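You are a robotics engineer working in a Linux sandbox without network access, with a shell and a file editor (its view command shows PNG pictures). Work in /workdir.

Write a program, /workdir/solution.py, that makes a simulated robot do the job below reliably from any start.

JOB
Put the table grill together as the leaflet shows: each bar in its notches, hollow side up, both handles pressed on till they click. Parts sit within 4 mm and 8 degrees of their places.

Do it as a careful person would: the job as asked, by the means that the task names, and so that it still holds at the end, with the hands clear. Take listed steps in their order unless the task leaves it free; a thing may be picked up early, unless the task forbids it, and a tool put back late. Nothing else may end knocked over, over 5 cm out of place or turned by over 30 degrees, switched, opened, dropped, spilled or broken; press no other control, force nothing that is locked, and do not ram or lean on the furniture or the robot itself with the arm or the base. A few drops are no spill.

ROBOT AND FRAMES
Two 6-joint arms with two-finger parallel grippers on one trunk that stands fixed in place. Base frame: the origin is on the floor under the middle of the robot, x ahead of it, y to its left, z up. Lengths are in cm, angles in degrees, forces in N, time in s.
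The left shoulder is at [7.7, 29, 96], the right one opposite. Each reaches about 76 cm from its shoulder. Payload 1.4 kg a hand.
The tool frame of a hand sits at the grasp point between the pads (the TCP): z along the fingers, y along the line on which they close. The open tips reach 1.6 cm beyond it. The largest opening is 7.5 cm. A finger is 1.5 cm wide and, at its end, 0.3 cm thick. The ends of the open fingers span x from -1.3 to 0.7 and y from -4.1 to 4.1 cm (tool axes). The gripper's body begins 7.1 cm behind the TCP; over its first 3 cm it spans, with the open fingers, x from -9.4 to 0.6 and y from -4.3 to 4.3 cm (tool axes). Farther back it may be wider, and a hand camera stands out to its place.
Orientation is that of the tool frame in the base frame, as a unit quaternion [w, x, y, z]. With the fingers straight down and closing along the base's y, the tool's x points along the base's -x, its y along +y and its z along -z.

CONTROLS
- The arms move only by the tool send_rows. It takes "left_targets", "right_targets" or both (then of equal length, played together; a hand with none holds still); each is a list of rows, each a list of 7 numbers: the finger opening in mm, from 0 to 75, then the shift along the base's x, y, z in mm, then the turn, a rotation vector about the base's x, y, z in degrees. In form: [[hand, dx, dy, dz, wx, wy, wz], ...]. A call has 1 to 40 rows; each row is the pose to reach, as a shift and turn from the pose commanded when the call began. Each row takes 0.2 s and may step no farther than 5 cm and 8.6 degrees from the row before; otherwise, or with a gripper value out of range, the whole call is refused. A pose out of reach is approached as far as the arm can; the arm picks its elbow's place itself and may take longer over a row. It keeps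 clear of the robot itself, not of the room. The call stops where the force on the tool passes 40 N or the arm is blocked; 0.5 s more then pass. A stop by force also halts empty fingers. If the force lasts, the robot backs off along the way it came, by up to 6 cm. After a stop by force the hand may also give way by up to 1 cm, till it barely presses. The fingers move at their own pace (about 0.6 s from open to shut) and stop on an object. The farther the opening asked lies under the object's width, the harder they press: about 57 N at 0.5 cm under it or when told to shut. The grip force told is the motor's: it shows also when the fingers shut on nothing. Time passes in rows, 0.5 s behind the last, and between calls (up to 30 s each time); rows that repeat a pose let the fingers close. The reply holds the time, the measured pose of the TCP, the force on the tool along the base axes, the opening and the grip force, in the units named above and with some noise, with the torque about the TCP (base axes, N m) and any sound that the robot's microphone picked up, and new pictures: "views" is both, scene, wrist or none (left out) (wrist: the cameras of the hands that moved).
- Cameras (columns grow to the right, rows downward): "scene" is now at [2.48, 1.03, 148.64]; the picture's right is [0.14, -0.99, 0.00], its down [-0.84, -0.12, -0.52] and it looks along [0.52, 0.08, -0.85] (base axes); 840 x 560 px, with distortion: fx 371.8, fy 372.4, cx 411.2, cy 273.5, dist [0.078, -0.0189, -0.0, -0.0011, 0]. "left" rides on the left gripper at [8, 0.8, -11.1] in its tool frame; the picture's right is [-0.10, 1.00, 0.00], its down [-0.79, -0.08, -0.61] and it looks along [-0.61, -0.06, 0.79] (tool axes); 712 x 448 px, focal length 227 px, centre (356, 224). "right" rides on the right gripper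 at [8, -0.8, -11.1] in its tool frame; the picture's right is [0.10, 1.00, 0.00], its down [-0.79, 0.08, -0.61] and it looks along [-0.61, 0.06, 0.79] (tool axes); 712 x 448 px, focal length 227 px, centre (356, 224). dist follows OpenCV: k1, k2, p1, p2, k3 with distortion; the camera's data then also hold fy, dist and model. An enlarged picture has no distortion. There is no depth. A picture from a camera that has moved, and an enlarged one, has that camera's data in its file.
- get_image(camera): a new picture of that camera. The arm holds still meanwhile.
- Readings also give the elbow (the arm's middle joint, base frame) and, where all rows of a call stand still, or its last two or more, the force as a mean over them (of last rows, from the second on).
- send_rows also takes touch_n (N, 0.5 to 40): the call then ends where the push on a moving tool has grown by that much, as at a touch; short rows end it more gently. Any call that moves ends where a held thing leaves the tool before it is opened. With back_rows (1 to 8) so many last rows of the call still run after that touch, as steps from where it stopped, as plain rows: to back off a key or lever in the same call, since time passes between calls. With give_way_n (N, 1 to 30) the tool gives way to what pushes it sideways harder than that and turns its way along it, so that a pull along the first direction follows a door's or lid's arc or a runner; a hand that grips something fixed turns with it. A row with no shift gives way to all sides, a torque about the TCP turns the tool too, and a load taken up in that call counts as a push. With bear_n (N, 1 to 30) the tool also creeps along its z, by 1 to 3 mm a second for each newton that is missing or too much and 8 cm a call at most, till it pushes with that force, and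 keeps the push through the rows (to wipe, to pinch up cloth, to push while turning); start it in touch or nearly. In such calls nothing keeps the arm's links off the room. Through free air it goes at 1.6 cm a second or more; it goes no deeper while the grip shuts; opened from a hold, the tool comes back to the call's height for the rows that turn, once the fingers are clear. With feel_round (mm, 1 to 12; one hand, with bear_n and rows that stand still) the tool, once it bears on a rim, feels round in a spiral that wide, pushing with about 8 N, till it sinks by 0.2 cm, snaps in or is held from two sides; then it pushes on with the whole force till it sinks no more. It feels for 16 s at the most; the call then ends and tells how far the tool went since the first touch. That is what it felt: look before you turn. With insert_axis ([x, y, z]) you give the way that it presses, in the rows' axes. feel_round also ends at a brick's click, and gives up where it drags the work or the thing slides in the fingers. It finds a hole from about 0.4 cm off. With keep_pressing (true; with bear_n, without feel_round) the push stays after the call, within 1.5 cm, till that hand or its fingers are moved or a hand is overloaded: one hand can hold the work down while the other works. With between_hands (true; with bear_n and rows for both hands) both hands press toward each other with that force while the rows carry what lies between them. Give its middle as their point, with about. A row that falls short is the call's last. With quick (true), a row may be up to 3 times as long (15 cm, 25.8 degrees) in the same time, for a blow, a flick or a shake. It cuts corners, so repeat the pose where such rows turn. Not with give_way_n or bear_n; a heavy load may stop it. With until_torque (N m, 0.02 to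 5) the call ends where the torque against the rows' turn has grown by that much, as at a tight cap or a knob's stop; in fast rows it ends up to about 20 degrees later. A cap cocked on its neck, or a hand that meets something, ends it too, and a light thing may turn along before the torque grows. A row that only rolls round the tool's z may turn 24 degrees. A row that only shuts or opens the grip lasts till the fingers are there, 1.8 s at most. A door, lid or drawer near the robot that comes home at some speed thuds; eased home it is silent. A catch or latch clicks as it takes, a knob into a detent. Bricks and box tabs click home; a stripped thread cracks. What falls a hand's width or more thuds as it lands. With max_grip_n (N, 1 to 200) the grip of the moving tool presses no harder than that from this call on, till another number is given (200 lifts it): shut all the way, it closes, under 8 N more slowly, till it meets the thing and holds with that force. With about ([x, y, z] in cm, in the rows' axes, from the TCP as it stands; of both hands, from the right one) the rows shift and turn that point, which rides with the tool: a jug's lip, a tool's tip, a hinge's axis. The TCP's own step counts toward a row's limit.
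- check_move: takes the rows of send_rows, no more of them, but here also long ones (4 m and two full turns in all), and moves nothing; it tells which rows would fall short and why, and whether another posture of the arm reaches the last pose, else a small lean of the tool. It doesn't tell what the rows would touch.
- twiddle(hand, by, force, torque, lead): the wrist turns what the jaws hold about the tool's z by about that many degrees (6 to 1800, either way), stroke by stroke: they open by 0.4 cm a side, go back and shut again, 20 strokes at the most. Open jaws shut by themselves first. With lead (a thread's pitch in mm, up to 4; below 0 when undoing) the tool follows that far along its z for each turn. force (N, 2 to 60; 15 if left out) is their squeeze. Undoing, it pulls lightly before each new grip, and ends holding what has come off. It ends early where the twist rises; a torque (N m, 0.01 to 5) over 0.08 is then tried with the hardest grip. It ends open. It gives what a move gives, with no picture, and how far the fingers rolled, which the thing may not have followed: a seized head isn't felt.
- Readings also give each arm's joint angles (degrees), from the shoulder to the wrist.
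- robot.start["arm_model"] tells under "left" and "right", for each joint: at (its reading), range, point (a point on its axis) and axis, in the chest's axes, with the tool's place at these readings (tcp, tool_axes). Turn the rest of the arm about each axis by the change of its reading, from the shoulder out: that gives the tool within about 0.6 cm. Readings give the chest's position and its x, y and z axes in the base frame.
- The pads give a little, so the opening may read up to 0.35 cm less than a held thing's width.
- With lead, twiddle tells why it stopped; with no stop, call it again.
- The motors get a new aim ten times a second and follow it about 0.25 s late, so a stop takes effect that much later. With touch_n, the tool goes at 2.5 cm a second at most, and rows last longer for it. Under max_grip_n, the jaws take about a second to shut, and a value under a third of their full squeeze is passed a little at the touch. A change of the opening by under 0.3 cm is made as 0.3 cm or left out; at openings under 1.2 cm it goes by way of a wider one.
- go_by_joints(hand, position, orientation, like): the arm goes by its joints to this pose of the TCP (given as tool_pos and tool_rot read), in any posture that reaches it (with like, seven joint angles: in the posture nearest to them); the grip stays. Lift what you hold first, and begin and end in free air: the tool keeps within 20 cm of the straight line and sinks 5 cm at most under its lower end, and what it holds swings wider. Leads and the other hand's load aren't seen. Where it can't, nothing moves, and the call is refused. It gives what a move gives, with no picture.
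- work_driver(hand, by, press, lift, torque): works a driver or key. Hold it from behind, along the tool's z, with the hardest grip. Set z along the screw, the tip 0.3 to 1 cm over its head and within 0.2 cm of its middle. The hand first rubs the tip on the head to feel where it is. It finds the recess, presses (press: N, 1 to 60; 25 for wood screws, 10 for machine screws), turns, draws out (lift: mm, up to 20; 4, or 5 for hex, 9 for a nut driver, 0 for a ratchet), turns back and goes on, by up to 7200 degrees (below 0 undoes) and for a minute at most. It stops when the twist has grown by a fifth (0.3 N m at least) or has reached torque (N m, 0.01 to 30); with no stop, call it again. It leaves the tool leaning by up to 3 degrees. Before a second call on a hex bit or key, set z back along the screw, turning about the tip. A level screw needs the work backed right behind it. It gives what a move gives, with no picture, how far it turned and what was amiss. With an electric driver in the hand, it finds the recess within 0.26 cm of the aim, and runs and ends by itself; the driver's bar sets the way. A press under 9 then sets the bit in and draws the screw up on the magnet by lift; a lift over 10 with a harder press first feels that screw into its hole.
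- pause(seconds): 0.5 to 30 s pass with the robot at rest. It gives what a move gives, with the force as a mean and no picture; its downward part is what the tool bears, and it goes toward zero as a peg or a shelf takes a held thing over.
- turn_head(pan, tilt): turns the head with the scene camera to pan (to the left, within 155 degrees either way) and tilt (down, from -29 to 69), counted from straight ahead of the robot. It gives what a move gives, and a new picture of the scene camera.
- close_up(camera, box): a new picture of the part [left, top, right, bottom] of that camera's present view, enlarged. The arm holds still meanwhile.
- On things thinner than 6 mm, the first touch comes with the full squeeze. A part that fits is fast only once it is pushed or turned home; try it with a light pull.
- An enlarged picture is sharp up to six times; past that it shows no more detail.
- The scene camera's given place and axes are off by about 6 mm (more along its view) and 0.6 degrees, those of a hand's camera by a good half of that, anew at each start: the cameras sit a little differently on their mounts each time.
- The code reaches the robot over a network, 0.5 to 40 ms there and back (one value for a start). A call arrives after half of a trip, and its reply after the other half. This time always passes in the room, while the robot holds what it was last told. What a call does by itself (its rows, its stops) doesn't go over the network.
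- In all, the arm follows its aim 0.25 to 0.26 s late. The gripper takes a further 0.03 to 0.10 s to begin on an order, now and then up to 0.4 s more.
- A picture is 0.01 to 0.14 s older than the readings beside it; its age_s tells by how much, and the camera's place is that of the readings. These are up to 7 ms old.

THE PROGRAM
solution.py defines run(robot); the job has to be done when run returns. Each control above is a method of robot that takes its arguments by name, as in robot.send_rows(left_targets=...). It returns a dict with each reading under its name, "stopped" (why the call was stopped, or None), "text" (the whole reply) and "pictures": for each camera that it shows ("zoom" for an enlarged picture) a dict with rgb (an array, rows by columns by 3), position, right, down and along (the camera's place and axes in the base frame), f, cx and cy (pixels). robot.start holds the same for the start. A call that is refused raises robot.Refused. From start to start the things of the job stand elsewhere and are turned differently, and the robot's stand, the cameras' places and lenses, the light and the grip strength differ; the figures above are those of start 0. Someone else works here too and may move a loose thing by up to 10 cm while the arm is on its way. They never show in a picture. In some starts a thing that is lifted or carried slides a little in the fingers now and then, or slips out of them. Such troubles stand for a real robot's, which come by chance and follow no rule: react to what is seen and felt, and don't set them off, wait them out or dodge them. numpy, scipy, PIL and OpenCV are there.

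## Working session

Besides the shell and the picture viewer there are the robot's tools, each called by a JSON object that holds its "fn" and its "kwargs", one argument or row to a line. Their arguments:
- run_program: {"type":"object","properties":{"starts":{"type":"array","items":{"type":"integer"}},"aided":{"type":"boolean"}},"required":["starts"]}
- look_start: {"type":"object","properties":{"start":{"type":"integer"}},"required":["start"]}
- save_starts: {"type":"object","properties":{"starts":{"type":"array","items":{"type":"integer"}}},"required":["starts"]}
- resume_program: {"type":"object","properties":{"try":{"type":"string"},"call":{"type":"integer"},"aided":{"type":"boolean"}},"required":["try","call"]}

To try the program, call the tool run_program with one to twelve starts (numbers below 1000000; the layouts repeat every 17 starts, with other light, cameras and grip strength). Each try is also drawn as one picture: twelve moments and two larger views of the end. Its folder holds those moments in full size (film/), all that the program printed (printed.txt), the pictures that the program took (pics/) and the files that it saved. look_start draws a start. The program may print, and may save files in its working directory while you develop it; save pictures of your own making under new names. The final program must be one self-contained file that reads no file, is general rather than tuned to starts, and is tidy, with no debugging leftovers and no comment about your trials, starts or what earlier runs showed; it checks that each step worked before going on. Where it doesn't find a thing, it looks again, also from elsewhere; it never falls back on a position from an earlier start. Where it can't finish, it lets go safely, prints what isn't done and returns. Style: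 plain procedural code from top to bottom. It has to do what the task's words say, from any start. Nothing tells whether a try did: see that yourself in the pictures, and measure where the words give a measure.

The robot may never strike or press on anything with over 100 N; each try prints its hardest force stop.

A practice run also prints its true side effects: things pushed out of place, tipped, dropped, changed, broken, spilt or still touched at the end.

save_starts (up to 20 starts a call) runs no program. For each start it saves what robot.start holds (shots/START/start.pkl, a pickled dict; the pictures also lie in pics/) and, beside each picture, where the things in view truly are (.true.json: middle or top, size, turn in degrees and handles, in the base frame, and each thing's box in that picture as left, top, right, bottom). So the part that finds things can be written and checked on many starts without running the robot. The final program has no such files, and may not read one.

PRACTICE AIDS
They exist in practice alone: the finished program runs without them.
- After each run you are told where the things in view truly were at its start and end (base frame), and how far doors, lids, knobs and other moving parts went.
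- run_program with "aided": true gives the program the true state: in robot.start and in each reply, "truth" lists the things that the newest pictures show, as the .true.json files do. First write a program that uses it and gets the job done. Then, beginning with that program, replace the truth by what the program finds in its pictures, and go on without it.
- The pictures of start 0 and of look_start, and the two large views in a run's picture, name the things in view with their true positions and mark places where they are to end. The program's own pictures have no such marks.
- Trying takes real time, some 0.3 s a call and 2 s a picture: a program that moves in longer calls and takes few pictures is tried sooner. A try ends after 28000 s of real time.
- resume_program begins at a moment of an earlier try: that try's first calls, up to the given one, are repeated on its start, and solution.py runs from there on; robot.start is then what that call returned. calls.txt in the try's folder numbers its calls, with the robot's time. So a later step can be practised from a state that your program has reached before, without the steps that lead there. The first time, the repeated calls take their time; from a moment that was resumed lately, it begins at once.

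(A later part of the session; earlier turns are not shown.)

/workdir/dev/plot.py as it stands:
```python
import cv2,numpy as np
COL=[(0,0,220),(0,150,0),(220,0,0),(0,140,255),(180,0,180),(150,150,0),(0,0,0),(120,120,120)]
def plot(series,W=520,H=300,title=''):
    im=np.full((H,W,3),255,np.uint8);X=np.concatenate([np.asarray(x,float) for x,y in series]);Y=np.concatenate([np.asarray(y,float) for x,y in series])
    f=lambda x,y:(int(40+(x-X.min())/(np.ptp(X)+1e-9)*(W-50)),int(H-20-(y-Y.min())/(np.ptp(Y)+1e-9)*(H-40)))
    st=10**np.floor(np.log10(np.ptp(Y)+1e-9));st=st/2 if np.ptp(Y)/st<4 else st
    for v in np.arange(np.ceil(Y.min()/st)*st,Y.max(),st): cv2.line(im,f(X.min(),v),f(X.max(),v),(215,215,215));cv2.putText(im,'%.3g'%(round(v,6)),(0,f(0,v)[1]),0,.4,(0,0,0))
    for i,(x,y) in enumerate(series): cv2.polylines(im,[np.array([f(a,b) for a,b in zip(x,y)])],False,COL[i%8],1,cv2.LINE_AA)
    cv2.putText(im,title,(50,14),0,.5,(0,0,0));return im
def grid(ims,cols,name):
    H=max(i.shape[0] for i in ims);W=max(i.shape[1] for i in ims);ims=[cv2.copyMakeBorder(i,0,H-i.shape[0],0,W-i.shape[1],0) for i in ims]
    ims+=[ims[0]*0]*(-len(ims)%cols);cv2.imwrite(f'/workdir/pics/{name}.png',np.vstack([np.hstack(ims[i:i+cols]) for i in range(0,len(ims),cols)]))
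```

```bash
cd /workdir; cat src/p3.py src/p4.py
```

```text
# ---------------------------------------------------------------- the survey by the head camera

CELL = .25
GRID = np.stack(np.meshgrid(np.arange(22, 94, CELL), np.arange(-60, 66, CELL), indexing='ij'), 2)
ON_TABLE = (.6, .6, .06, .3, .3, 5)


def grid_at(height):
    return np.dstack([GRID, np.full(GRID.shape[:2], TABLE + height)])


def top_view(view, layer, height):
    """A layer of the picture as seen from above, true for things at this height over the table."""
    pixels = np.float32(project(view, grid_at(height)))
    return cv2.remap(layer, pixels, None, cv2.INTER_LINEAR, borderMode=cv2.BORDER_REPLICATE)


def enlarged(robot, whole, corners):
    """An enlarged picture of the head camera that covers these points."""
    pixels = project(whole, corners)
    low, high = np.maximum(pixels.min(0), 0), np.minimum(pixels.max(0), whole['size'])
    return robot.close_up(camera='scene', box=[int(v) for v in (*low, *high)])['pictures']['zoom']


def stitched(tiles):
    """Joins enlarged pictures that were taken from one place."""
    f = max(tile['f'] for tile in tiles)
    corners = np.array([(np.array([u, v]) - (tile['cx'], tile['cy'])) * f / tile['f']
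                        for tile in tiles for u, v in ((0, 0), tile['rgb'].shape[1::-1])])
    centre, size = -corners.min(0), np.ptp(corners, axis=0).astype(int)
    total, weights = 0, 1e-6
    for tile in tiles:
        scale = f / tile['f']
        shift = centre - .5 - scale * (np.array([tile['cx'], tile['cy']]) - .5)
        ramp = np.minimum(np.arange(tile['rgb'].shape[1]), np.arange(tile['rgb'].shape[1])[::-1]) + 1.
        layers = np.float32(np.dstack([tile['rgb'], np.ones(tile['rgb'].shape[:2])]) * ramp[:, None])
        layers = cv2.warpAffine(layers, np.column_stack([scale * np.eye(2), shift]), tuple(size), flags=cv2.INTER_CUBIC)
        total, weights = total + layers[..., :3], weights + np.maximum(layers[..., 3:], 0)
    return dict(tiles[0], rgb=np.clip(total / weights, 0, 255), f=f, cx=centre[0], cy=centre[1])


def colour_layers(view):
    """How much each pixel looks like steel, copper or black paint, judged against the table's wood."""
    image = view['image']
    warmth, light = image[..., 0] - image[..., 2], image[..., 1]
    warmth, light = (layer - np.median(top_view(view, layer, 0)[40:170, 110:390]) for layer in (warmth, light))
    steel, copper = np.clip(-warmth / .15 - .3, 0, 1), np.clip(warmth / .15 - .6, 0, 1)
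    black = steel * np.clip(-light / .3 - .7, 0, 1)
    odd = np.maximum(steel, copper) > .8
    wood = cv2.erode(np.uint8(top_view(view, np.float32(~odd & (light > -.3)), 0) > .5), np.ones((5, 5), np.uint8))
    labels, stats = cv2.connectedComponentsWithStats(wood)[1:3]
    large = (wood > 0) & (stats[labels, cv2.CC_STAT_AREA] > stats[1:, cv2.CC_STAT_AREA].max() / 10)
    return {'grill': black, 'pan': steel, 'grate': steel, 'gutter': steel, 'bar': steel,
            'cup': copper, 'handle': copper, 'odd': odd, 'dim': light < -.12,
            'table': silhouette(wood.shape[::-1], [np.argwhere(large)[:, ::-1]])}


def silhouette(size, outlines):
    mask = np.zeros(size[::-1], np.uint8)
    for pixels in outlines:
        cv2.fillConvexPoly(mask, cv2.convexHull(np.int32(pixels * 8)), 1, shift=3)
    return mask


def covered(view, kind, place):
    return silhouette(view['size'], [project(view, apply(place, solid)) for solid in SHAPES[kind]['solids']])


def contrast_mask(mask, width):
    """Weights that take the mean inside the mask less the mean of a band around it."""
    band = cv2.dilate(mask, np.ones((2 * width + 1,) * 2, np.uint8)) - mask
    return np.float32(mask / max(mask.sum(), 1) - band / max(band.sum(), 1))


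def guesses(view, kind, layers):
    """Poses on the table where the colours suit this kind of part, best first."""
    height, eye = (6 if kind == 'grill' else 1.3), view['pose'][:3, 3]
    top = top_view(view, layers[kind], height)
    half = int((SHAPES[kind]['radius'] + 3) / CELL)
    yaws = {'grill': range(-40, 41, 5), 'cup': [0], 'handle': range(0, 180, 20)}.get(kind, range(0, 180, 4))
    scores = []
    for yaw in yaws:
        rays = [apply(resting(kind, 55, 0, yaw), solid) - eye for solid in SHAPES[kind]['solids']]
        shadows = [eye + ray * (TABLE + height - eye[2]) / ray[:, 2:] - (55, 0, 0) for ray in rays]
        mask = silhouette((2 * half + 1,) * 2, [shadow[:, 1::-1] / CELL + half for shadow in shadows])
        scores.append(cv2.filter2D(top, -1, contrast_mask(mask, 4)))
    best, which = np.max(scores, 0) * layers['table'] * (GRID[..., 0] < 88), np.argmax(scores, 0)
    found = []
    while best.max() > .25 and len(found) < COUNTS[kind] + (4 if kind in ('bar', 'gutter') else 2):
        cell = np.unravel_index(best.argmax(), best.shape)
        found.append(resting(kind, *GRID[cell], yaws[which[cell]]))
        outline = (apply(found[-1], np.vstack(SHAPES[kind]['solids']))[:, :2] - GRID[0, 0]) / CELL
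        best[cv2.dilate(silhouette(best.shape[::-1], [outline[:, ::-1]]), np.ones((7, 7), np.uint8)) > 0] = 0
    return found


def obstacle_points(view, layers, things):
    """Points on whatever else stands on the table: columns that are unlike bare wood from foot to top."""
    known = sum(covered(view, thing['kind'], thing['pose']) for thing in things)
    unknown = cv2.dilate(known, np.ones((7, 7), np.uint8)) == 0
    tops = cv2.morphologyEx(np.float32(layers['odd'] & unknown), cv2.MORPH_OPEN, np.ones((7, 7), np.uint8))
    sides = np.float32((layers['odd'] | layers['dim']) & unknown)
    standing, heights = layers['table'] > 0, np.zeros(GRID.shape[:2])
    for height in np.arange(0, 8.1, .5):
        standing &= top_view(view, sides, height) > .5
        heights[standing & (top_view(view, tops, height) > .5)] = height
    heights, cells = cv2.dilate(heights, np.ones((3, 3), np.uint8))[::3, ::3], GRID[::3, ::3]
    return np.vstack([np.column_stack([cells[heights > drop], TABLE + heights[heights > drop] - drop])
                      for drop in np.arange(0, 8, 1.5)])


def new_thing(kind, place):
    return {'kind': kind, 'pose': place, 'slot': None}


def bodies_of(things):
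    return [(SHAPES[thing['kind']], thing['pose']) for thing in things]


def assembly(world):
    """The grill and the parts that sit in it."""
    return [thing for thing in world['things'] if thing['kind'] == 'grill' or thing['slot'] is not None]


def head_view(robot, world, pan):
    """One large picture of the table, with the camera's pose trued up on the grill, and the grill's pose."""
    world['head'] = make_view(robot.turn_head(pan=pan, tilt=55)['pictures']['scene'])
    view = make_view(stitched([enlarged(robot, world['head'], box((24, 95), ys, (TABLE,)))
                               for ys in ((0, 66), (-60, 8))]))
    known, bodies = world['things'][0]['pose'], bodies_of(assembly(world))
    fits = [fit(view, [(shape, guess @ inv(known) @ place) for shape, place in bodies], guess, (1, 1, 1.2, .8, .8, 3))
            for guess in [known, *guesses(view, 'grill', colour_layers(view))]]
    seen, score = max(fits, key=lambda item: item[1])
    if score < .5:
        raise Trouble('the grill is not to be seen')
    grill = resting('grill', *seen[:2, 3], yaw_of(seen))
    view['pose'] = grill @ inv(seen) @ view['pose']
    return view, grill


def overlap(kind, place, other):
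    """Whether a part at this place would share its room with another thing."""
    points = apply(inv(other['pose']) @ place, SHAPES[kind]['points'])
    corners = np.vstack(SHAPES[other['kind']]['solids'])
    return ((points > corners.min(0) - .2) & (points < corners.max(0) + .2)).all(1).mean() > .3


def find_on_table(view, layers, things):
    """Adds the parts that are still missing from things, as far as they lie on the table."""
    screens = bodies_of(things)
    candidates = []
    for kind in missing(things):
        for guess in guesses(view, kind, layers):
            turns = (0, 180) if kind == 'handle' else (0,)
            place, score = max((fit_part(view, kind, moved(guess, (0, 0, 0, 0, 0, turn)), ON_TABLE, screens)
                                for turn in turns), key=lambda item: item[1])
            colour = (contrast_mask(covered(view, kind, place), 6) * layers[kind]).sum()
            if score > .52 and score + colour > 1.13:
                candidates.append((score + colour, kind, place))
    for _, kind, place in sorted(candidates, key=lambda item: -item[0]):
        if kind in missing(things) and not any(overlap(kind, place, other) for other in things[1:]):
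            things.append(new_thing(kind, place))


def missing(things):
    return [kind for kind, count in COUNTS.items() if sum(thing['kind'] == kind for thing in things) < count]


# ---------------------------------------------------------------- the arms

UPPER, FORE, WRIST, HAND, OFFSET, BEND = 26.4, 25.22, 7.38, 16.65, 4.4, 13.76
LOW = np.array([-148, -88, 2, -88, 2, -118.])
HIGH = np.array([173, 118, 175, 88, 178, 118.])
PARKED = np.array([-65, 10, 85, 70, 90, 0.])
STIFFNESS = np.array([80, 80, 80, 10, 10, 10.])  # in N m per radian
PLAY = np.array([.18, .1, .04, .05, .05, .05])  # how far a link can be to either side of its motor
FRICTION = np.array([.6, .4, .85, .85, .72, .7])  # how far a moving link trails its command
LOAD_FRICTION = np.array([0, 3.5, .5, .4, .65, 0])  # how that grows with the joint's give under load
SCATTER = np.array([.08, .15, .25, .2, .12, .12])  # how much it differs from move to move
TOLERANCE = np.array([.05, .05, .2, .9, .9, .45])
MISREADING = np.array([.7, 1.2, 1.2, 2, 2, 2.5, .8, .8, .6])  # likely error of each joint and of the arm's place


def tool(place, yaw, tilt, lean=0):
    """Fingers down and closing across the yaw, then tilted forward about their closing line."""
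    return flat(*place, yaw) @ pose(turn=(lean, 0, 0)) @ pose(turn=(0, 180 - tilt, 0))


def forward(side, joints):
    pitch = joints[1] + joints[2] + joints[3]
    links = np.radians([joints[1], joints[1] + joints[2] - BEND, pitch])
    lengths = (UPPER, FORE, WRIST)
    return (flat(6, 30 * side, 96, -side * joints[0])
            @ pose((2 + np.sin(links) @ lengths, 0, np.cos(links) @ lengths), (0, pitch, 0))
            @ pose(turn=(side * (90 - joints[4]), 0, 0)) @ pose(turn=(0, 0, -side * joints[5]))
            @ pose((OFFSET, 0, HAND)))


def inverse(side, poses):
    """Joint angles for an array of tool poses, and the reach that is to spare."""
    x, y, z, place = np.moveaxis(poses[..., :3, :], -1, 0)
    wrist = place - HAND * z - OFFSET * x - (6, 30 * side, 96)
    bearing = np.arctan2(wrist[..., 1], wrist[..., 0])
    ahead = np.stack([np.cos(bearing), np.sin(bearing), 0 * bearing], -1)
    pitch = np.arctan2((z * ahead).sum(-1), z[..., 2]) % (2 * np.pi)
    out = (wrist * ahead).sum(-1) - 2 - WRIST * np.sin(pitch)
    up = wrist[..., 2] - WRIST * np.cos(pitch)
    elbow = np.arccos(np.clip((out ** 2 + up ** 2 - UPPER ** 2 - FORE ** 2) / (2 * UPPER * FORE), -1, .985))
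    shoulder = np.arctan2(out, up) - np.arctan2(FORE * np.sin(elbow), UPPER + FORE * np.cos(elbow))
    axis = np.cos(pitch)[..., None] * ahead - np.sin(pitch)[..., None] * (0, 0, 1)
    joints = [-side * bearing, shoulder, elbow, pitch - shoulder - elbow,
              side * np.arcsin(np.clip(np.cross(ahead, z)[..., 2], -1, 1)),
              side * np.arctan2((axis * y).sum(-1), (axis * x).sum(-1))]
    return np.degrees(np.stack(joints, -1)) + (0, 0, BEND, -BEND, 90, 0), UPPER + FORE - np.hypot(out, up)


def true_pose(arm, joints=None):
    """Where the tool really is at these motor angles, as far as the hand camera has shown."""
    joints = arm['joints'] if joints is None else joints
    return moved(forward(arm['side'], joints + arm['error'][:6]), arm['error'][6:])


def joints_for(arm, poses):
    poses = np.array(poses)
    poses[..., :3, 3] -= arm['error'][6:]
    joints, spare = inverse(arm['side'], poses)
    return joints - arm['error'][:6], spare


def jacobian(arm, joints, hold=np.eye(4)):
    """How the tool, or a frame that it holds, moves for a degree of each joint."""
    here = true_pose(arm, joints) @ hold
    return np.column_stack([step_between(here, true_pose(arm, joints + .01 * unit) @ hold) / .01 for unit in np.eye(6)])


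def give(arm, joints, force):
    """How far each joint yields to a force at the held part, or at the tool."""
    return np.degrees(np.degrees(force @ jacobian(arm, joints, arm['hold'])[:3] / 100) / STIFFNESS)


def new_arm(name, side):
    return {'name': name, 'side': side, 'joints': PARKED, 'error': np.zeros(9), 'doubt': np.diag(MISREADING ** 2),
            'extra': np.zeros((3, 6)), 'opening': 7.5, 'load': None, 'hold': np.eye(4), 'parked': False}


def take_readings(arm, reply):
    name = arm['name']
    motors = np.delete(reply[name + '_joint angles'], 2)
    miss = reply[name + '_tool_pos'] - forward(arm['side'], motors)[:3, 3]
    arm['motors'] = motors + np.linalg.pinv(jacobian(arm, motors)[:3], .05) @ miss
    arm['joints'] = np.clip(arm['joints'], arm['motors'] - PLAY, arm['motors'] + PLAY)
    arm['gap'] = reply[name + '_opening']


def send(robot, arm, commands, **options):
    """Sends joint commands as rows, split up where a step would be too long."""
    rows, previous = [forward(arm['side'], arm['command'])], arm['command']
    arm['parked'] = False
    for command in commands:
        step = step_between(rows[-1], forward(arm['side'], command))
        count = int(max(norm(step[:3]) / 4.3, norm(step[3:]) / 7.5)) + 1
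        rows += [forward(arm['side'], joints) for joints in np.linspace(previous, command, count + 1)[1:]]
        previous = command
    for first in range(0, len(rows) - 1, 20):
        targets = [[10. * arm['opening'], *(step_between(rows[first], row) * (10, 10, 10, 1, 1, 1)).tolist()]
                   for row in rows[first + 1:first + 21]]
        reply = robot.send_rows(views='none', **{arm['name'] + '_targets': targets}, **options)
        take_readings(arm, reply)
        if reply['stopped']:
            arm['command'] = arm['motors']
            if 'left the tool' in reply['stopped']:
                let_go(arm)
            raise Trouble('the %s arm %s' % (arm['name'], reply['stopped']))
    arm['command'] = previous
    return reply


def let_go(arm):
    arm.update(load=None, hold=np.eye(4))


def command_for(arm, joints, heading=np.zeros(6, int)):
    """The command that bears the load at these angles, and overcomes the friction along the heading."""
    soft = give(arm, joints, (0, 0, -1))
    weight = WEIGHTS[arm['load']['kind']] if arm['load'] else 0
    lead = heading * (FRICTION + LOAD_FRICTION * abs(soft)) + arm['extra'][heading, range(6)]
    return joints - (weight + .3) * soft + lead


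def drive(robot, arm, path, free=True):
    """Follows joint angles and then rests; a move through free air teaches how far to lead each joint."""
    path = np.clip([arm['joints'], *path], LOW, HIGH)
    commands, heading = [], np.zeros(6, int)
    for index, joints in enumerate(path):
        change = path[min(index + 2, len(path) - 1)] - joints
        heading = np.where(abs(change) > .01, np.sign(change), heading).astype(int)
        commands.append(command_for(arm, joints, heading))
    send(robot, arm, commands + [commands[-1]] + [command_for(arm, path[-1])] * free)
    arm['joints'] = np.clip(path[max(len(path) - 4, 0)], arm['motors'] - PLAY, arm['motors'] + PLAY)
    if free:
        short = np.clip(path[-1] - arm['joints'], -.8, .8) * abs(heading)
        arm['extra'][heading, range(6)] = np.clip(arm['extra'][heading, range(6)] + .5 * short, -1.2, 1.2)


def eased(count):
    return (1 - np.cos(np.pi * np.arange(1, count + 1) / count)) / 2


def travel(robot, arm, *waypoints, pace=2.6):
    """Straight lines through the waypoints, at about pace cm a row."""
    ends = []
    for place in (true_pose(arm), *waypoints):
        yaw, lean, pitch = Rotation.from_matrix(place[:3, :3]).as_euler('ZXY', degrees=True)
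        bearing = np.degrees(np.arctan2(place[1, 3] - 30 * arm['side'], place[0, 3] - 6))
        ends.append(np.r_[place[:3, 3], bearing + (yaw - bearing + 180) % 360 - 180, 180 - pitch % 360, lean])
    poses = []
    for start, end in zip(ends, ends[1:]):
        count = int(max(norm((end - start)[:3]), norm((end - start)[3:]) / 2) / pace) + 2
        poses += [tool(row[:3], *row[3:]) for row in start + eased(count)[:, None] * (end - start)]
    drive(robot, arm, joints_for(arm, poses)[0])


def carried(arm, joints=None):
    """The pose of the held part, or of the tool if it is empty."""
    return true_pose(arm, joints) @ arm['hold']


def tolerance(arm):
    return TOLERANCE * (1, 1, 1, 1, 1, 20 if arm['load'] and arm['load']['kind'] in ROUND else 1)


def misfit(arm, goal):
    return norm(step_between(carried(arm), goal) / tolerance(arm))


def fine_step(arm, goal):
    """Joint angles for a nearby goal. Only joints that gain more than their scatter costs take part."""
    slopes = jacobian(arm, arm['joints'], arm['hold']) / tolerance(arm)[:, None]
    miss = step_between(carried(arm), goal) / tolerance(arm)
    sizes, choices = norm(slopes, axis=0), []
    for used in map(np.array, list(itertools.product((0, 1), repeat=6))[1:]):
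        gain = np.linalg.solve((slopes * used).T @ (slopes * used) + np.diag((.04 * sizes) ** 2), (slopes * used).T)
        choices.append((miss @ (miss - slopes @ gain @ miss) + (used * (SCATTER * sizes) ** 2).sum(), gain))
    gain = min(choices, key=lambda item: item[0])[1]
    joints = arm['joints'] + gain @ miss
    return joints + gain @ (step_between(carried(arm, joints), goal) / tolerance(arm))


def glide(robot, arm, joints, free=True):
    """One short and slow move."""
    count = int(norm(carried(arm, joints)[:3, 3] - carried(arm)[:3, 3]) / .8) + 1
    drive(robot, arm, arm['joints'] + eased(count)[:, None] * (joints - arm['joints']), free)


def settle(robot, arm, goal, limit=3.0, rounds=4):
    """Corrects until the readings put the held part, or the empty tool, at the goal."""
    for _ in range(rounds):
        if misfit(arm, goal) < limit:
            break
        glide(robot, arm, fine_step(arm, goal))


def on_arc(arm, gate, height):
    """The pose about this high over the gate from which the shoulder alone lowers the load through it."""
    slope = jacobian(arm, arm['joints'], arm['hold'])[:, 1]
    return moved(gate, slope / slope[2] * np.clip(carried(arm)[2, 3] - gate[2, 3], height - .1, height + .3))


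def sink(robot, arm, level):
    """Lowers the load to this level with the shoulder alone, whose scatter is then along the way."""
    slope = jacobian(arm, arm['joints'], arm['hold'])[2, 1]
    glide(robot, arm, arm['joints'] + np.eye(6)[1] * (level - carried(arm)[2, 3]) / slope, free=False)


def set_fingers(robot, arm, opening):
    arm['opening'] = opening
    return send(robot, arm, [command_for(arm, arm['joints'])] * 3)


def go_to_park(robot, arm):
    """Moves by joints to the parking place, which also fixes the commanded pose anew."""
    place = forward(arm['side'], PARKED)
    x, y, z, w = Rotation.from_matrix(place[:3, :3]).as_quat().tolist()
    take_readings(arm, robot.go_by_joints(hand=arm['name'], position=place[:3, 3].tolist(), orientation=[w, x, y, z]))
    arm.update(command=PARKED, parked=True)


@functools.lru_cache
def hand_shape(opening, with_camera=True):
    """Fingers, body and camera in the tool frame, with a margin round all but the fingers."""
    camera = [apply(pose((8.05, 0, -11.06), (0, -37.7, 0)), box((-1.6, 1.6), (-2.5, 2.5), (-3.4, -.2))),
              box((0, 8), (-2, 2), (-15.5, -12.5))]
    return make_shape(finger_shapes(opening) + [box((-9.7, .9), (-4.6, 4.6), (-20, -6.8))] + camera * with_camera, 5)


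def hand_view(robot, arm):
    """A picture of the hand camera, and the parts of the hand that screen it."""
    view, place = make_view(robot.get_image(camera=arm['name'])['pictures'][arm['name']]), true_pose(arm)
    view['pose'] = place @ arm['mount']
    return view, [(hand_shape(round(arm['gap'], 1), False), place)]


def locate(arm, view, screens, things):
    """Matches the known things to a hand picture, and so learns how the arm misreads its pose."""
    slopes = np.hstack([jacobian(arm, arm['joints']), np.eye(6)[:, :3]])
    doubt = arm['doubt'] + np.diag((.25 * MISREADING) ** 2)
    spread = np.sqrt(np.diag(slopes @ doubt @ slopes.T))
    camera = view['pose']
    frame, score = fit(view, bodies_of(things), camera, spread, screens)
    if score < .45:
        raise Trouble('the %s hand camera does not show what it should' % arm['name'])
    view['pose'] = camera @ inv(frame) @ camera
    gain = doubt @ slopes.T @ inv(slopes @ doubt @ slopes.T + 1e-6 * np.eye(6))
    for _ in range(3):
        arm['error'] = arm['error'] + gain @ step_between(true_pose(arm), view['pose'] @ inv(arm['mount']))
    arm['doubt'] = doubt - gain @ slopes @ doubt
    return [(shape, view['pose'] @ inv(camera) @ place) for shape, place in screens]


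def calibrate(robot, world, arm):
    """Finds the hand camera's place from the outline of the fingers, and the arm's from the table."""
    arm['opening'] = 7.5
    grill = world['things'][0]['pose']
    travel(robot, arm, tool((44, grill[1, 3] / 2 + 12 * arm['side'], TABLE + 22), -10 * arm['side'], 15), pace=3.2)
    reply = robot.get_image(camera=arm['name'])
    view, place = make_view(reply['pictures'][arm['name']]), forward(arm['side'], arm['joints'])
    fingers = make_shape(finger_shapes(arm['gap']), .15)
    body = make_shape([box((-9.4, 1), (-8, 8), (-10, -4.5))], 5)
    frame, score = fit(view, [(fingers, place)], view['pose'], (.3, .3, .3, .2, .2, .2), [(body, place)],
                       outline_only=True)
    arm['mount'] = inv(place) @ view['pose'] @ (inv(frame) @ view['pose'] if score > .5 else np.eye(4))
    view['pose'] = true_pose(arm) @ arm['mount']
    locate(arm, view, [(hand_shape(7.5, False), true_pose(arm))], world['things'])
```

```bash
cd /workdir; cat src/p5.py src/p6.py
```

```text
# ---------------------------------------------------------------- choosing hands, grasps and stopovers

# Where the parts belong, in the grill's frame and in the leaflet's order.
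SLOTS = ([('pan', flat(0, 0, 4.0)), ('grate', flat(0, 0, 6.25)), ('cup', flat(-10.3, 0, 3.0)),
          ('gutter', flat(-9.36, 0, 7.12))] + [('bar', flat(0, y, 9.08)) for y in NOTCHES]
         + [('handle', flat(0, y, 9.7)) for y in (-14.33, 14.33)])

# The way in, from the slot: where a part waits first, and then for each narrow passage
# the height at which it is lined up and the height at which it has to be right.
WAITS = {'pan': (-.3, 0, 8.2), 'grate': (0, 0, 6.2), 'cup': (-1.6, 0, 2.4), 'gutter': (-1.6, 0, 2.4),
         'bar': (0, 0, 3.4), 'handle': (0, 0, 3.8)}
GATES = {'pan': [(2.8, 1.9), (1.3, .4)], 'grate': [(4.8, 3.9), (3.2, 2.5), (1.6, .8)], 'cup': [(1.2, .45)],
         'gutter': [(1.35, .55)], 'bar': [(1.9, 1.0)], 'handle': [(2.5, 1.8)]}


def grasp(kind, place, yaw, tilt, opening, width, cost=0.0):
    """A grasp, given for the part as it rests on the table, and kept in the part's frame."""
    return {'pose': inv(resting(kind, 0, 0, 0)) @ tool(np.add(place, (0, 0, TABLE)), yaw, tilt),
            'opening': opening, 'width': width, 'release': 2.6 if kind == 'bar' else opening,
            'cost': cost + .004 * max(tilt - 36, 0) ** 2}


GRASPS = {
    'pan': [grasp('pan', (-.4, 0, 2.1), 0, tilt, 7, 5) for tilt in range(30, 50, 2)],
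    'grate': ([grasp('grate', (-.4, 0, 2.2), 0, tilt, 7, 4.76) for tilt in range(30, 52, 3)]
              + [grasp('grate', (0, -1, 2.2), 90, tilt, 3, .82) for tilt in range(30, 52, 3)]),
    'cup': [grasp('cup', (-.3, 0, 2.7), 0, tilt, 5.6, 3.94) for tilt in range(10, 50, 6)],
    'gutter': [grasp('gutter', (-1.14, -2.6 * k, 2.0), 90 * k, tilt, 1.5, .15, .001 * (tilt - 15) ** 2)
               for k in (1, -1) for tilt in range(-25, 40, 10)],
    'bar': [grasp('bar', (-x, 0, 2.45), 0, tilt, 3.1, 2, .03 * x * x)
            for x in (2, 3.5, 5) for tilt in (10, 20, 30, 38, 44, 50)],
    'handle': [grasp('handle', (-.3, 0, 2.05), yaw, tilt, 4.4, 2.8) for yaw in (0, 180) for tilt in range(-30, 31, 5)],
}


def twins(kind, place):
    """The turns about its own axis that leave a part at this place looking the same."""
    step = 180 if kind not in ROUND else 10 if abs(place[2, 2]) > .7 else 360
    return np.array([flat(0, 0, 0, yaw) for yaw in range(0, 360, step)])


def solid_points(world, without=()):
    return np.vstack([world['obstacles']] + [apply(thing['pose'], SHAPES[thing['kind']]['points'])
                                             for thing in world['things'] if not any(thing is t for t in without)])


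def gap_to(shape, place, points):
    """The distance from the shape at this place to the nearest of the points, up to 2 cm."""
    local, corners = apply(inv(place), points), np.vstack(shape['solids'])
    near = ((local > corners.min(0) - 2) & (local < corners.max(0) + 2)).all(1)
    return depth(shape, local[near]).min(initial=2)


def barrier(margin, least, scale):
    return np.where(margin > least, (scale / np.maximum(margin, least)) ** 2, np.inf)


def reach_cost(arm, poses, rise):
    """Grows as tool poses, or the poses this much higher, come near the limits of the arm."""
    raised = poses.copy()
    raised[..., 2, 3] += rise
    joints, spare = joints_for(arm, np.array([poses, raised]))
    margin = np.minimum(joints - LOW, np.minimum(HIGH, (75, *HIGH[1:])) - joints).min((0, -1))
    return barrier(spare.min(0), .3, 1.5) + barrier(margin, 3, 7)


def room_cost(place, opening, points):
    """Grows as the hand, on its way down to this pose, comes near the table or the points."""
    hand = hand_shape(opening)
    points = points[norm(points - place[:3, 3], axis=1) < 25]
    over_table = apply(place, np.vstack(hand['solids'][4:]))[:, 2].min() - TABLE
    gap = gap_to(hand, place, np.vstack([points - (0, 0, up) for up in (0, 2.5, 5)]))
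    return barrier(min(over_table, gap), .12, .4)


def grasp_costs(arm, kind, place, rise, points=None, fingers='opening'):
    """For each grasp of a part at this place: the cost, and the best of the tool poses that give it."""
    poses = place @ twins(kind, place)[:, None] @ np.array([option['pose'] for option in GRASPS[kind]])
    costs = np.where(poses[..., 2, 2] < -.1, reach_cost(arm, poses, rise), np.inf)
    if points is not None:
        for twin, index in np.argwhere(np.isfinite(costs)):
            costs[twin, index] += room_cost(poses[twin, index], GRASPS[kind][index][fingers], points)
    best, each = costs.argmin(0), np.arange(costs.shape[1])
    return costs[best, each] + [option['cost'] / 2 for option in GRASPS[kind]], poses[best, each]


def rests_on_rim(kind, place):
    """Whether a pan or grate at this place in the grill's frame lies firmly on the rim."""
    points = SHAPES['grill']['points']
    points = apply(inv(place), points[points[:, 2] > RIM - .01])[:, :2]
    points = points[(abs(points) < SHAPES[kind]['points'][:, :2].max(0) - .9).all(1)]
    return len(points) > 5 and ConvexHull(points, qhull_options='QJ').equations[:, 2].max() < -1.6


@functools.lru_cache
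def rim_spots(kind):
    spots = [flat(x, y, RIM, yaw) for x in range(-6, 1, 2) for y in range(-10, 11, 2) for yaw in range(-80, 91, 10)]
    return [spot for spot in spots if rests_on_rim(kind, spot)]


def stopovers(world, thing):
    """Places where a part could be laid down for a while."""
    kind, grill = thing['kind'], world['things'][0]['pose']
    if kind in ('pan', 'grate'):
        return [grill @ spot for spot in rim_spots(kind)]
    yaws = {'cup': [0], 'handle': range(0, 360, 30)}.get(kind, range(0, 180, 20))
    return [resting(kind, x, y, yaw) for x in range(28, 62, 3) for y in range(-36, 45, 3) for yaw in yaws]


def is_free(world, kind, spot, points):
    """Whether a part can lie at this stopover: on the rim, or well on the table and clear of all else."""
    if spot[2, 3] > TABLE + 5:
        return True
    cells = np.int32((apply(spot, SHAPES[kind]['points'])[:, :2] - GRID[0, 0]) / CELL)
    if (cells < 0).any() or not world['table'][tuple(cells.T)].all():
        return False
    return gap_to(SHAPES[kind], spot, np.column_stack([points[:, :2], np.full(len(points), TABLE + 1)])) > 1.5


def plan_move(world, thing, goal, keep_clear=np.zeros((0, 3))):
    """The next leg for a part: straight to the goal, or to a stopover from where the goal is easier.

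    With no goal, to any stopover. Gives the cost of the whole way, the arm, the grasp, and
    the tool's poses for taking and for leaving the part; the last item tells a stopover."""
    kind, arms, points = thing['kind'], world['arms'], solid_points(world, [thing])
    rise = WAITS[kind][2]
    take, take_poses = map(np.array, zip(*[grasp_costs(arm, kind, thing['pose'], 4, points) for arm in arms]))
    if any(arm['load'] for arm in arms):
        take = np.array([[0 if arm['load'] and arm['grasp'] is option else np.inf for option in GRASPS[kind]]
                         for arm in arms])

    def leg(cost, leave, leave_poses, stopover):
        a, g = np.unravel_index((take + leave).argmin(), take.shape)
        return {'cost': take[a, g] + leave[a, g] + cost, 'arm': arms[a], 'grasp': GRASPS[kind][g],
                'take': take_poses[a, g], 'leave': leave_poses[a, g], 'stopover': stopover}

    def onward(costs):
        return 0 if goal is None else (costs + seat).min() + 2

    best = {'cost': np.inf}
    if goal is not None:
        seat, seat_poses = map(np.array, zip(*[grasp_costs(arm, kind, goal, rise, points, 'release') for arm in arms]))
        best = leg(0, seat, seat_poses, False)
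    if best['cost'] < 9 or not np.isfinite(take.min()):
        return best
    spots = stopovers(world, thing)
    rough = [np.array([grasp_costs(arm, kind, spot, 3)[0] for arm in arms]) for spot in spots]
    bounds = [(take + costs).min() + onward(costs) for costs in rough]
    tried = 0
    for index in np.argsort(bounds):
        if bounds[index] >= best['cost'] or tried == 25:
            break
        if is_free(world, kind, spots[index], np.vstack([points, keep_clear])):
            tried += 1
            costs, poses = map(np.array, zip(*[grasp_costs(arm, kind, spots[index], 3, points) for arm in arms]))
            best = min(best, leg(onward(costs), costs, poses, True), key=lambda item: item['cost'])
    return best


# ---------------------------------------------------------------- taking and placing

IN_HAND = (.4, .4, .4, 3, 3, 3)


def raised(place, height):
    return moved(place, (0, 0, height))


def resting_things(world):
    return [thing for thing in world['things'] if not any(thing is arm['load'] for arm in world['arms'])]


def cruising(world, arm, place):
    """The tool pose, raised until the hand and its load pass over everything."""
    points = np.vstack(hand_shape(7.5)['solids'])
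    if arm['load']:
        points = np.vstack([points, apply(arm['hold'], SHAPES[arm['load']['kind']]['points'])])
    top = max(apply(place, shape['points'])[:, 2].max() for shape, place in bodies_of(resting_things(world)))
    return raised(place, max(top + 3 - apply(place, points)[:, 2].min(), 0))


def approach(robot, world, arm, goal):
    """Up, across and down to the goal."""
    travel(robot, arm, cruising(world, arm, true_pose(arm)), cruising(world, arm, goal), goal)


def park(robot, world, arm):
    if not arm['parked']:
        travel(robot, arm, cruising(world, arm, true_pose(arm)))
        travel(robot, arm, true_pose(arm, PARKED), pace=3.2)
        go_to_park(robot, arm)


def match(view, shape, place, screens):
    """The share of a shape's edges that the picture shows right at this place."""
    return fit(view, [(shape, place)], place, np.zeros(6), screens, rough=False)[1]


def is_there(view, kind, place, screens):
    """Whether the picture shows the part at this place; a long one has to end where it should."""
    shapes = [SHAPES[kind]] + ([ends_of(kind)] if kind in ('bar', 'gutter') else [])
    return all(match(view, shape, place, screens) > least for shape, least in zip(shapes, (.5, .35)))


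def look_at_part(robot, world, arm, thing):
    """Finds a resting part again with the hand camera."""
    view, screens = hand_view(robot, arm)
    screens = locate(arm, view, screens, world['things'])
    screens += bodies_of([other for other in world['things'] if other is not thing])
    place = fit_part(view, thing['kind'], thing['pose'], ON_TABLE, screens)[0]
    if not is_there(view, thing['kind'], place, screens):
        raise Trouble('the %s is no longer where it was' % thing['kind'])
    thing['pose'] = place


def look_at_load(robot, arm, landmarks, margin=.05):
    """Finds the hand among the landmarks, and whether the part has slid in it."""
    kind, shape = arm['load']['kind'], SHAPES[arm['load']['kind']]
    view, screens = hand_view(robot, arm)
    *hand, (_, expected) = locate(arm, view, screens + [(shape, carried(arm))], landmarks)
    screens = hand + bodies_of(landmarks)
    seen, whole = (len(visible_edges(view, [(shape, expected)], these)) for these in (screens, hand))
    if seen > .7 * whole:
        place, score = fit_part(view, kind, expected, IN_HAND, screens)
        if score > max(.5, match(view, shape, expected, screens) + margin):
            arm['hold'] = arm['hold'] @ inv(expected) @ place


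def pick(robot, world, thing, leg):
    arm, option = leg['arm'], leg['grasp']
    thing['pose'] = leg['take'] @ inv(option['pose'])
    arm['opening'] = option['opening']
    approach(robot, world, arm, raised(leg['take'], 4.5))
    for limit in (5, 3):
        look_at_part(robot, world, arm, thing)
        goal = thing['pose'] @ option['pose']
        settle(robot, arm, raised(goal, 2.2), limit)
    settle(robot, arm, goal, 4, 2)
    set_fingers(robot, arm, 0)
    if abs(arm['gap'] - option['width']) > .5:
        set_fingers(robot, arm, option['opening'])
        raise Trouble('the fingers missed the %s' % thing['kind'])
    thing['slot'] = None
    arm.update(load=thing, grasp=option, hold=inv(true_pose(arm)) @ thing['pose'])
    arm['hold'][1, 3] = inv(option['pose'])[1, 3]
    settle(robot, arm, raised(carried(arm), 2.5), 8, 2)
    look_at_load(robot, arm, resting_things(world), 0)


def press_home(robot, arm):
    """Pushes straight down, harder and harder, until it clicks."""
    start, push = command_for(arm, arm['joints']), give(arm, arm['joints'], (0, 0, -1))
    clicked = False
    for force in np.arange(2, 33, 2):
        clicked = 'click' in send(robot, arm, [start + force * push])['text']
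        if clicked:
            break
    send(robot, arm, np.linspace(arm['command'], command_for(arm, arm['joints']), 8))
    return clicked


def lower(robot, arm, goal, gates, landmarks):
    """Lets the load down through the gates; tells whether it got to the goal."""
    for index, (height, narrow) in enumerate(gates):
        gate = raised(goal, narrow)
        for _ in range(3):
            for _ in range(6):
                settle(robot, arm, on_arc(arm, gate, height - narrow), 1.9, 1)
            if index == 0:
                look_at_load(robot, arm, landmarks)
            if misfit(arm, on_arc(arm, gate, height - narrow)) < 2.5:
                break
        level = goal[2, 3] + (gates[index + 1][0] if index + 1 < len(gates) else -.2)
        sink(robot, arm, level)
        if carried(arm)[2, 3] > level + .5:
            break
    look_at_load(robot, arm, landmarks)
    return carried(arm)[2, 3] - goal[2, 3] < (1.5 if arm['load']['kind'] == 'handle' else .35)


def put(robot, world, leg, slot):
    arm = leg['arm']
    thing, goal = arm['load'], leg['leave'] @ inv(leg['grasp']['pose'])
    kind = thing['kind']
    if leg['stopover']:
        landmarks, wait, gates = resting_things(world), raised(goal, 3), [(1.2, .2)]
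    else:
        landmarks, wait, gates = assembly(world), moved(goal, world['things'][0]['pose'][:3, :3] @ WAITS[kind]), GATES[kind]
    approach(robot, world, arm, wait @ inv(arm['hold']))
    look_at_load(robot, arm, landmarks)
    settle(robot, arm, raised(goal, wait[2, 3] - goal[2, 3]), 8, 2)
    if not any(lower(robot, arm, goal, gates, landmarks) for _ in range(3)):
        raise Trouble('the %s does not go down into its place' % kind)
    if kind == 'handle' and not leg['stopover']:
        press_home(robot, arm)
        look_at_load(robot, arm, landmarks)
    thing.update(pose=goal, slot=None if leg['stopover'] else slot)
    let_go(arm)
    set_fingers(robot, arm, leg['grasp']['release'])
    settle(robot, arm, raised(true_pose(arm), 2.5), rounds=1)


# ---------------------------------------------------------------- the job

def survey(robot, world):
    """Finds everything anew, with both arms out of the way."""
    for arm in world['arms']:
        park(robot, world, arm)
    view, grill = head_view(robot, world, 0)
    layers = colour_layers(view)
    shift = grill @ inv(world['things'][0]['pose'])
    things = [thing for thing in resting_things(world) if thing['kind'] == 'grill' or thing['pose'][2, 3] > TABLE + 2.5]
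    for thing in things:
        thing['pose'] = shift @ thing['pose']
    for thing in things[1:]:
        screens = bodies_of([other for other in things if other is not thing])
        place, score = fit_part(view, thing['kind'], thing['pose'], (.5, .5, .1, 1, 1, 4), screens)
        if thing['slot'] is None and score > .5:
            thing['pose'] = place
    for arm in world['arms']:
        if arm['load']:
            arm['load']['pose'] = carried(arm)
            things.append(arm['load'])
    find_on_table(view, layers, things)
    world.update(things=things, table=layers['table'], obstacles=obstacle_points(view, layers, things))


def face_handle(robot, world, thing):
    """Tells the dome of a lying handle from its bore, in a strongly enlarged picture."""
    view = make_view(enlarged(robot, world['head'], thing['pose'][:3, 3] + box((-6, 6), (-8, 8), (0,))))
    fits = [fit_part(view, 'handle', moved(thing['pose'], (0, 0, 0, 0, 0, turn)), (1.2, 1.2, .5, .5, .5, 5))
            for turn in (0, 180)]
    if fits[1][1] > fits[0][1]:
        thing['pose'] = moved(thing['pose'], (0, 0, 0, 0, 0, 180))


def advance(robot, world, slot):
    """Makes the next move that brings a part nearer to this slot."""
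    kind, goal = SLOTS[slot][0], world['things'][0]['pose'] @ SLOTS[slot][1]
    loads = [arm['load'] for arm in world['arms'] if arm['load']]
    loose = [thing for thing in world['things'] if thing['kind'] == kind and thing['slot'] is None]
    for thing in loads or sorted(loose, key=lambda thing: thing['pose'][1, 3]):
        if kind == 'handle' and not loads:
            face_handle(robot, world, thing)
        leg = plan_move(world, thing, goal)
        if np.isfinite(leg['cost']):
            if not loads:
                pick(robot, world, thing, leg)
            return put(robot, world, leg, slot)
    raise Trouble('no way to take a %s' % kind)


def is_done(world, slot):
    return any(thing['slot'] == slot for thing in world['things'])


def get_ready(robot):
    world = {'arms': [new_arm('left', 1), new_arm('right', -1)], 'things': [new_thing('grill', flat(58, 0, TABLE))]}
    for arm in world['arms']:
        go_to_park(robot, arm)
    survey(robot, world)
    for arm in world['arms']:
        calibrate(robot, world, arm)
        park(robot, world, arm)
    return world


def run(robot):
    world = get_ready(robot)
    for slot in STEPS:
        for _ in range(3):
            try:
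                advance(robot, world, slot)
            except Trouble as trouble:
                print(trouble)
            survey(robot, world)
            if is_done(world, slot):
                break
```

```bash
cd /workdir; cat dev/tail.py dev/lg.sh dev/v.py; ls runs dev; ls runs/011_0* | head -30
```

```text
# ---- practice only
import time as _t, pickle as _pk
_L=open('log.txt','w');_S={'n':0,'view':None,'t0':_t.time(),'t':0,'truth':None}
np.set_printoptions(precision=2,suppress=True,linewidth=200)
def LOG(*a): print('%4d %4d'%(_t.time()-_S['t0'],_S['t']),*a,file=_L,flush=True)
def _name(shape): return next((k for k,v in SHAPES.items() if v is shape),'x')
def _flush():
    v=_S['view']
    if v is not None and v.get('_items'):
        sc=2 if v['size'][0]<900 else 1
        im=np.clip(np.exp(v['image'])-20,0,255);im=(255*(im/255)**.65).astype(np.uint8)[:,:,::-1];im=cv2.resize(im,None,fx=sc,fy=sc,interpolation=cv2.INTER_CUBIC)
        for px,col in v['_items']:
            for u,w in px: cv2.circle(im,(int(round(((u+.5)*sc-.5)*8)),int(round(((w+.5)*sc-.5)*8))),7,col,-1,cv2.LINE_AA,3)
        cv2.imwrite('v%03d.jpg'%v['_n'],im,[cv2.IMWRITE_JPEG_QUALITY,88])
_mv=make_view
def make_view(p):
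    v=_mv(p);v['_p']=dict(p,rgb=np.uint8(p['rgb']));v['_f']=[];v['_n']=_S['n'];v['_items']=[];_S['view']=v;return v
_fit=fit
def fit(view,bodies,frame,spread,screens=(),rough=True,outline_only=False):
    f,s=_fit(view,bodies,frame,spread,screens,rough,outline_only)
    if not _S.get('quiet') and not np.any(spread): LOG('  v%03d match'%view['_n'],_name(bodies[0][0]),'%.2f'%s)
    elif not _S.get('quiet'):
        view['_f'].append(dict(cam=view['pose'],bodies=[(_name(a),b) for a,b in bodies],frame=frame,spread=spread,screens=[(_name(a),b) for a,b in screens],out=f,score=s,gap=_S.get('gap')));_pk.dump((view['_p'],view['_f'],_S['truth']),open('f%03d.pkl'%view['_n'],'wb'))
        ch=f@inv(frame);e=visible_edges(view,[(a,ch@b) for a,b in bodies],screens,outline_only)
        LOG('  v%03d fit'%view['_n'],_name(bodies[0][0]),len(bodies),'%.2f'%s,len(e),step_between(frame,f))
        if s>.3: view['_items'].append((project(view,e[:,:3]),(0,0,255) if _name(bodies[0][0])=='grill' else (0,255,0)));_S['view']=view;_flush()
    return f,s
_fot=find_on_table
def find_on_table(view,layers,things):
    _S['quiet']=1;n=len(things);_fot(view,layers,things);_S['quiet']=0
    view['_items']+=[(project(view,visible_edges(view,bodies_of([t]))[:,:3]),(255,255,0)) for t in things[n:]];_S['view']=view;_flush()
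    LOG('table',' '.join('%s(%.0f,%.0f,%.0f)'%(t['kind'][:3],*t['pose'][:2,3],yaw_of(t['pose'])) for t in things[:1]+things[n:]),'MISSING' if missing(things) else '',*missing(things))
def _desc(T):
    y,l,p=Rotation.from_matrix(T[:3,:3]).as_euler('ZXY',degrees=True);return '(%.1f %.1f %.1f y%d t%d l%d)'%(*T[:3,3],round(y),round(180-p%360),round(l))
_pm=plan_move
def plan_move(world,thing,goal,*a):
    L=_pm(world,thing,goal,*a)
    LOG('PLAN',thing['kind'],'%.1f'%L['cost'],*((L['arm']['name'],_desc(L['take']),_desc(L['leave']),'stopover'*int(L['stopover'])) if np.isfinite(L['cost']) else ()));return L
_gl=glide
def glide(robot,arm,joints,*a,**k):
    goal=carried(arm,joints);b=step_between(carried(arm),goal);q=arm['joints'];_gl(robot,arm,joints,*a,**k);LOG('    glide',b[:3],'left',step_between(carried(arm),goal)[:3],'want',joints-q,'short',joints-arm['joints'])
_tr=travel
def travel(robot,arm,*w,**k):
    _tr(robot,arm,*w,**k);LOG('   travel',_desc(w[-1]),step_between(true_pose(arm),w[-1]),'q',arm['joints'].round())
_sf=set_fingers
def set_fingers(robot,arm,o):
    r=_sf(robot,arm,o);LOG('  fingers',o,arm['gap'],r[arm['name']+'_grasp_force']);return r
_lo=locate
def locate(arm,*a):
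    p=true_pose(arm);_S['gap']=arm['gap'];r=_lo(arm,*a);_D.append(dict(t='loc',arm=arm['name'],q=arm['joints'],pose=true_pose(arm),n=_S['n'],k=len(a[2])));LOG('   locate',step_between(p,true_pose(arm)),'err',arm['error']);return r
_D=[]
_dr=drive
def drive(robot,arm,path,free=True):
    q,c,x=arm['joints'],arm['command'],arm['extra'].copy();_dr(robot,arm,path,free)
    _D.append(dict(t='drv',arm=arm['name'],q0=q,c0=c,path=np.array(path),x=x,hold=arm['hold'],m=arm['motors'],q=arm['joints'],free=free,load=arm['load'] and arm['load']['kind'],n=_S['n'],F=_S['last'][arm['name']+'_ft_force']));_pk.dump(_D,open('D.pkl','wb'))
_ll=look_at_load
def look_at_load(robot,arm,lm,*a):
    _ll(robot,arm,lm,*a);P=carried(arm);T=_S['truth'];x=''
    if T and any(t['name']=='table grill' for t in T):
        g=[t for t in T if t['name']=='table grill'][0];G=flat(*g['centre'][:2],TABLE,g['yaw']+90)@flat(2.45,0,0);k=arm['load']['kind']
        c=apply(inv(lm[0]['pose'])@P,np.array([0,0,{'pan':1.1,'grate':1.15,'cup':1.75,'gutter':.8,'bar':1.05,'handle':0}[k]]))
        u=min([(norm(apply(inv(G),np.array(t['centre']))-c),i) for i,t in enumerate(T) if t['name'].split()[-1]==k],default=None)
        if u: t=T[u[1]];x='est %s est-true %s yaw %.0f/%.0f tilt %.0f/%.0f'%(c,c-apply(inv(G),np.array(t['centre'])),(yaw_of(inv(lm[0]['pose'])@P)+45)%90-45,(t['yaw']-g['yaw']+45)%90-45,np.degrees(np.arccos(min(1,P[2,2]))),t['tilt'])
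    LOG('  LOAD',_S['n'],x);return P
_print=print
def print(*a,**k):
    _print(*a,**k)
    if 'file' not in k: LOG('PRINT',*a)
class _R:
    def __init__(s,r): s.r=r;s.start=r.start;s.Refused=r.Refused
    def __getattr__(s,n):
        f=getattr(s.r,n)
        def g(*a,**k):
            r=f(*a,**k);_S['n']+=1;_S['t']=r.get('t',_S['t']);_S['last']=r
            if 'truth' in r and n=='get_image': _S['truth']=r['truth']
            x=[l for l in r['text'].split('\n') if any(w in l for w in('sound','click','thud','heard'))]
            if x or r.get('stopped'): LOG('  ##',_S['n'],r.get('stopped'),*x)
            if _S.get('verbose') and n=='send_rows':
                h='left' if 'left_targets' in k else 'right';LOG('    ',_S['n'],r[h+'_tool_pos'],r[h+'_ft_force'],r[h+'_joint angles'],r[h+'_opening'])
            return r
        return g
_ph=press_home
def press_home(*a):
    _S['verbose']=1
    try: return _ph(*a)
    finally: _S['verbose']=0
_adv=advance
def advance(robot,world,slot):
    LOG('=== slot',slot,SLOTS[slot][0],'call',_S['n']);_pk.dump(world|{'head':{k:v for k,v in world['head'].items() if k in('pose','f','centre','size')}},open('w%03d.pkl'%_S['n'],'wb'));return _adv(robot,world,slot)
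_run=run
def run(robot):
    _run(_R(robot));LOG('END')
#!/bin/bash
# lg.sh run_start slotregex [pattern]
d=$(ls -d /workdir/runs/*${1%_*}_start${1#*_}); awk -v s="=== slot ($2) " '/=== slot/{on=($0~s)} on' $d/log.txt | cut -c11- | grep -E "${3:-===|PLAN|LOAD|PRINT|##|fingers}" | sed -E 's/ +/ /g; s/\[ /[/g' | cut -c1-150
import sys,cv2,glob
from plot import grid
# usage: v.py run_start cols scale [x0,y0,x1,y1] n n n
d=glob.glob('/workdir/runs/*%s_start%s'%tuple(sys.argv[1].split('_')))[0];cols=int(sys.argv[2]);sc=float(sys.argv[3]);ims=[];crop=None
for a in sys.argv[4:]:
    if ',' in a: crop=list(map(int,a.split(',')));continue
    f=d+'/v%03d.jpg'%int(a) if a.isdigit() else glob.glob(d+'/pics/%03d_*.png'%int(a[1:]))[0] if a[0]=='p' else sorted(glob.glob(d+'/film/*'))[int(a[1:])]
    im=cv2.imread(f)
    if a[0]=='p' and im.shape[1]<900: im=cv2.resize((255*(im/255)**.65).astype('uint8'),None,fx=2,fy=2,interpolation=cv2.INTER_CUBIC)
    if crop: im=im[crop[1]:crop[3],crop[0]:crop[2]]
    im=cv2.resize(im,None,fx=sc,fy=sc,interpolation=cv2.INTER_AREA if sc<1 else cv2.INTER_CUBIC);cv2.putText(im,a,(5,18),0,.6,(0,255,255),2);ims.append(im)
grid(ims,cols,'o1')
dev:
a4.py
a5.py
a6.py
a7.py
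a8.py
ba0.py
base0.py
e1.py
e2.py
e3.py
e4.py
f2.py
f3.py
f4.py
fit1.py
g1.py
g2.py
g3.py
kin.py
lg.sh
m1.py
m2.py
plot.py
pm.py
st.pkl
st0.pkl
t1.py
t2.py
t3.py
t4.py
tail.py
truth.py
v.py
worlds.pkl

runs:
002_start1
003_start0
004_start0
005_start0
006_start0
006_start1
006_start2
006_start3
006_start4
006_start5
006_start6
006_start7
006_start8
007_start10
007_start11
007_start12
007_start13
007_start14
007_start15
007_start16
007_start9
008_start0
008_start1
008_start3
009_start0
009_start1
010_start0
010_start1
010_start11
010_start9
011_start0
011_start1
011_start11
011_start9ls: cannot access 'runs/011_0*': No such file or directory
```

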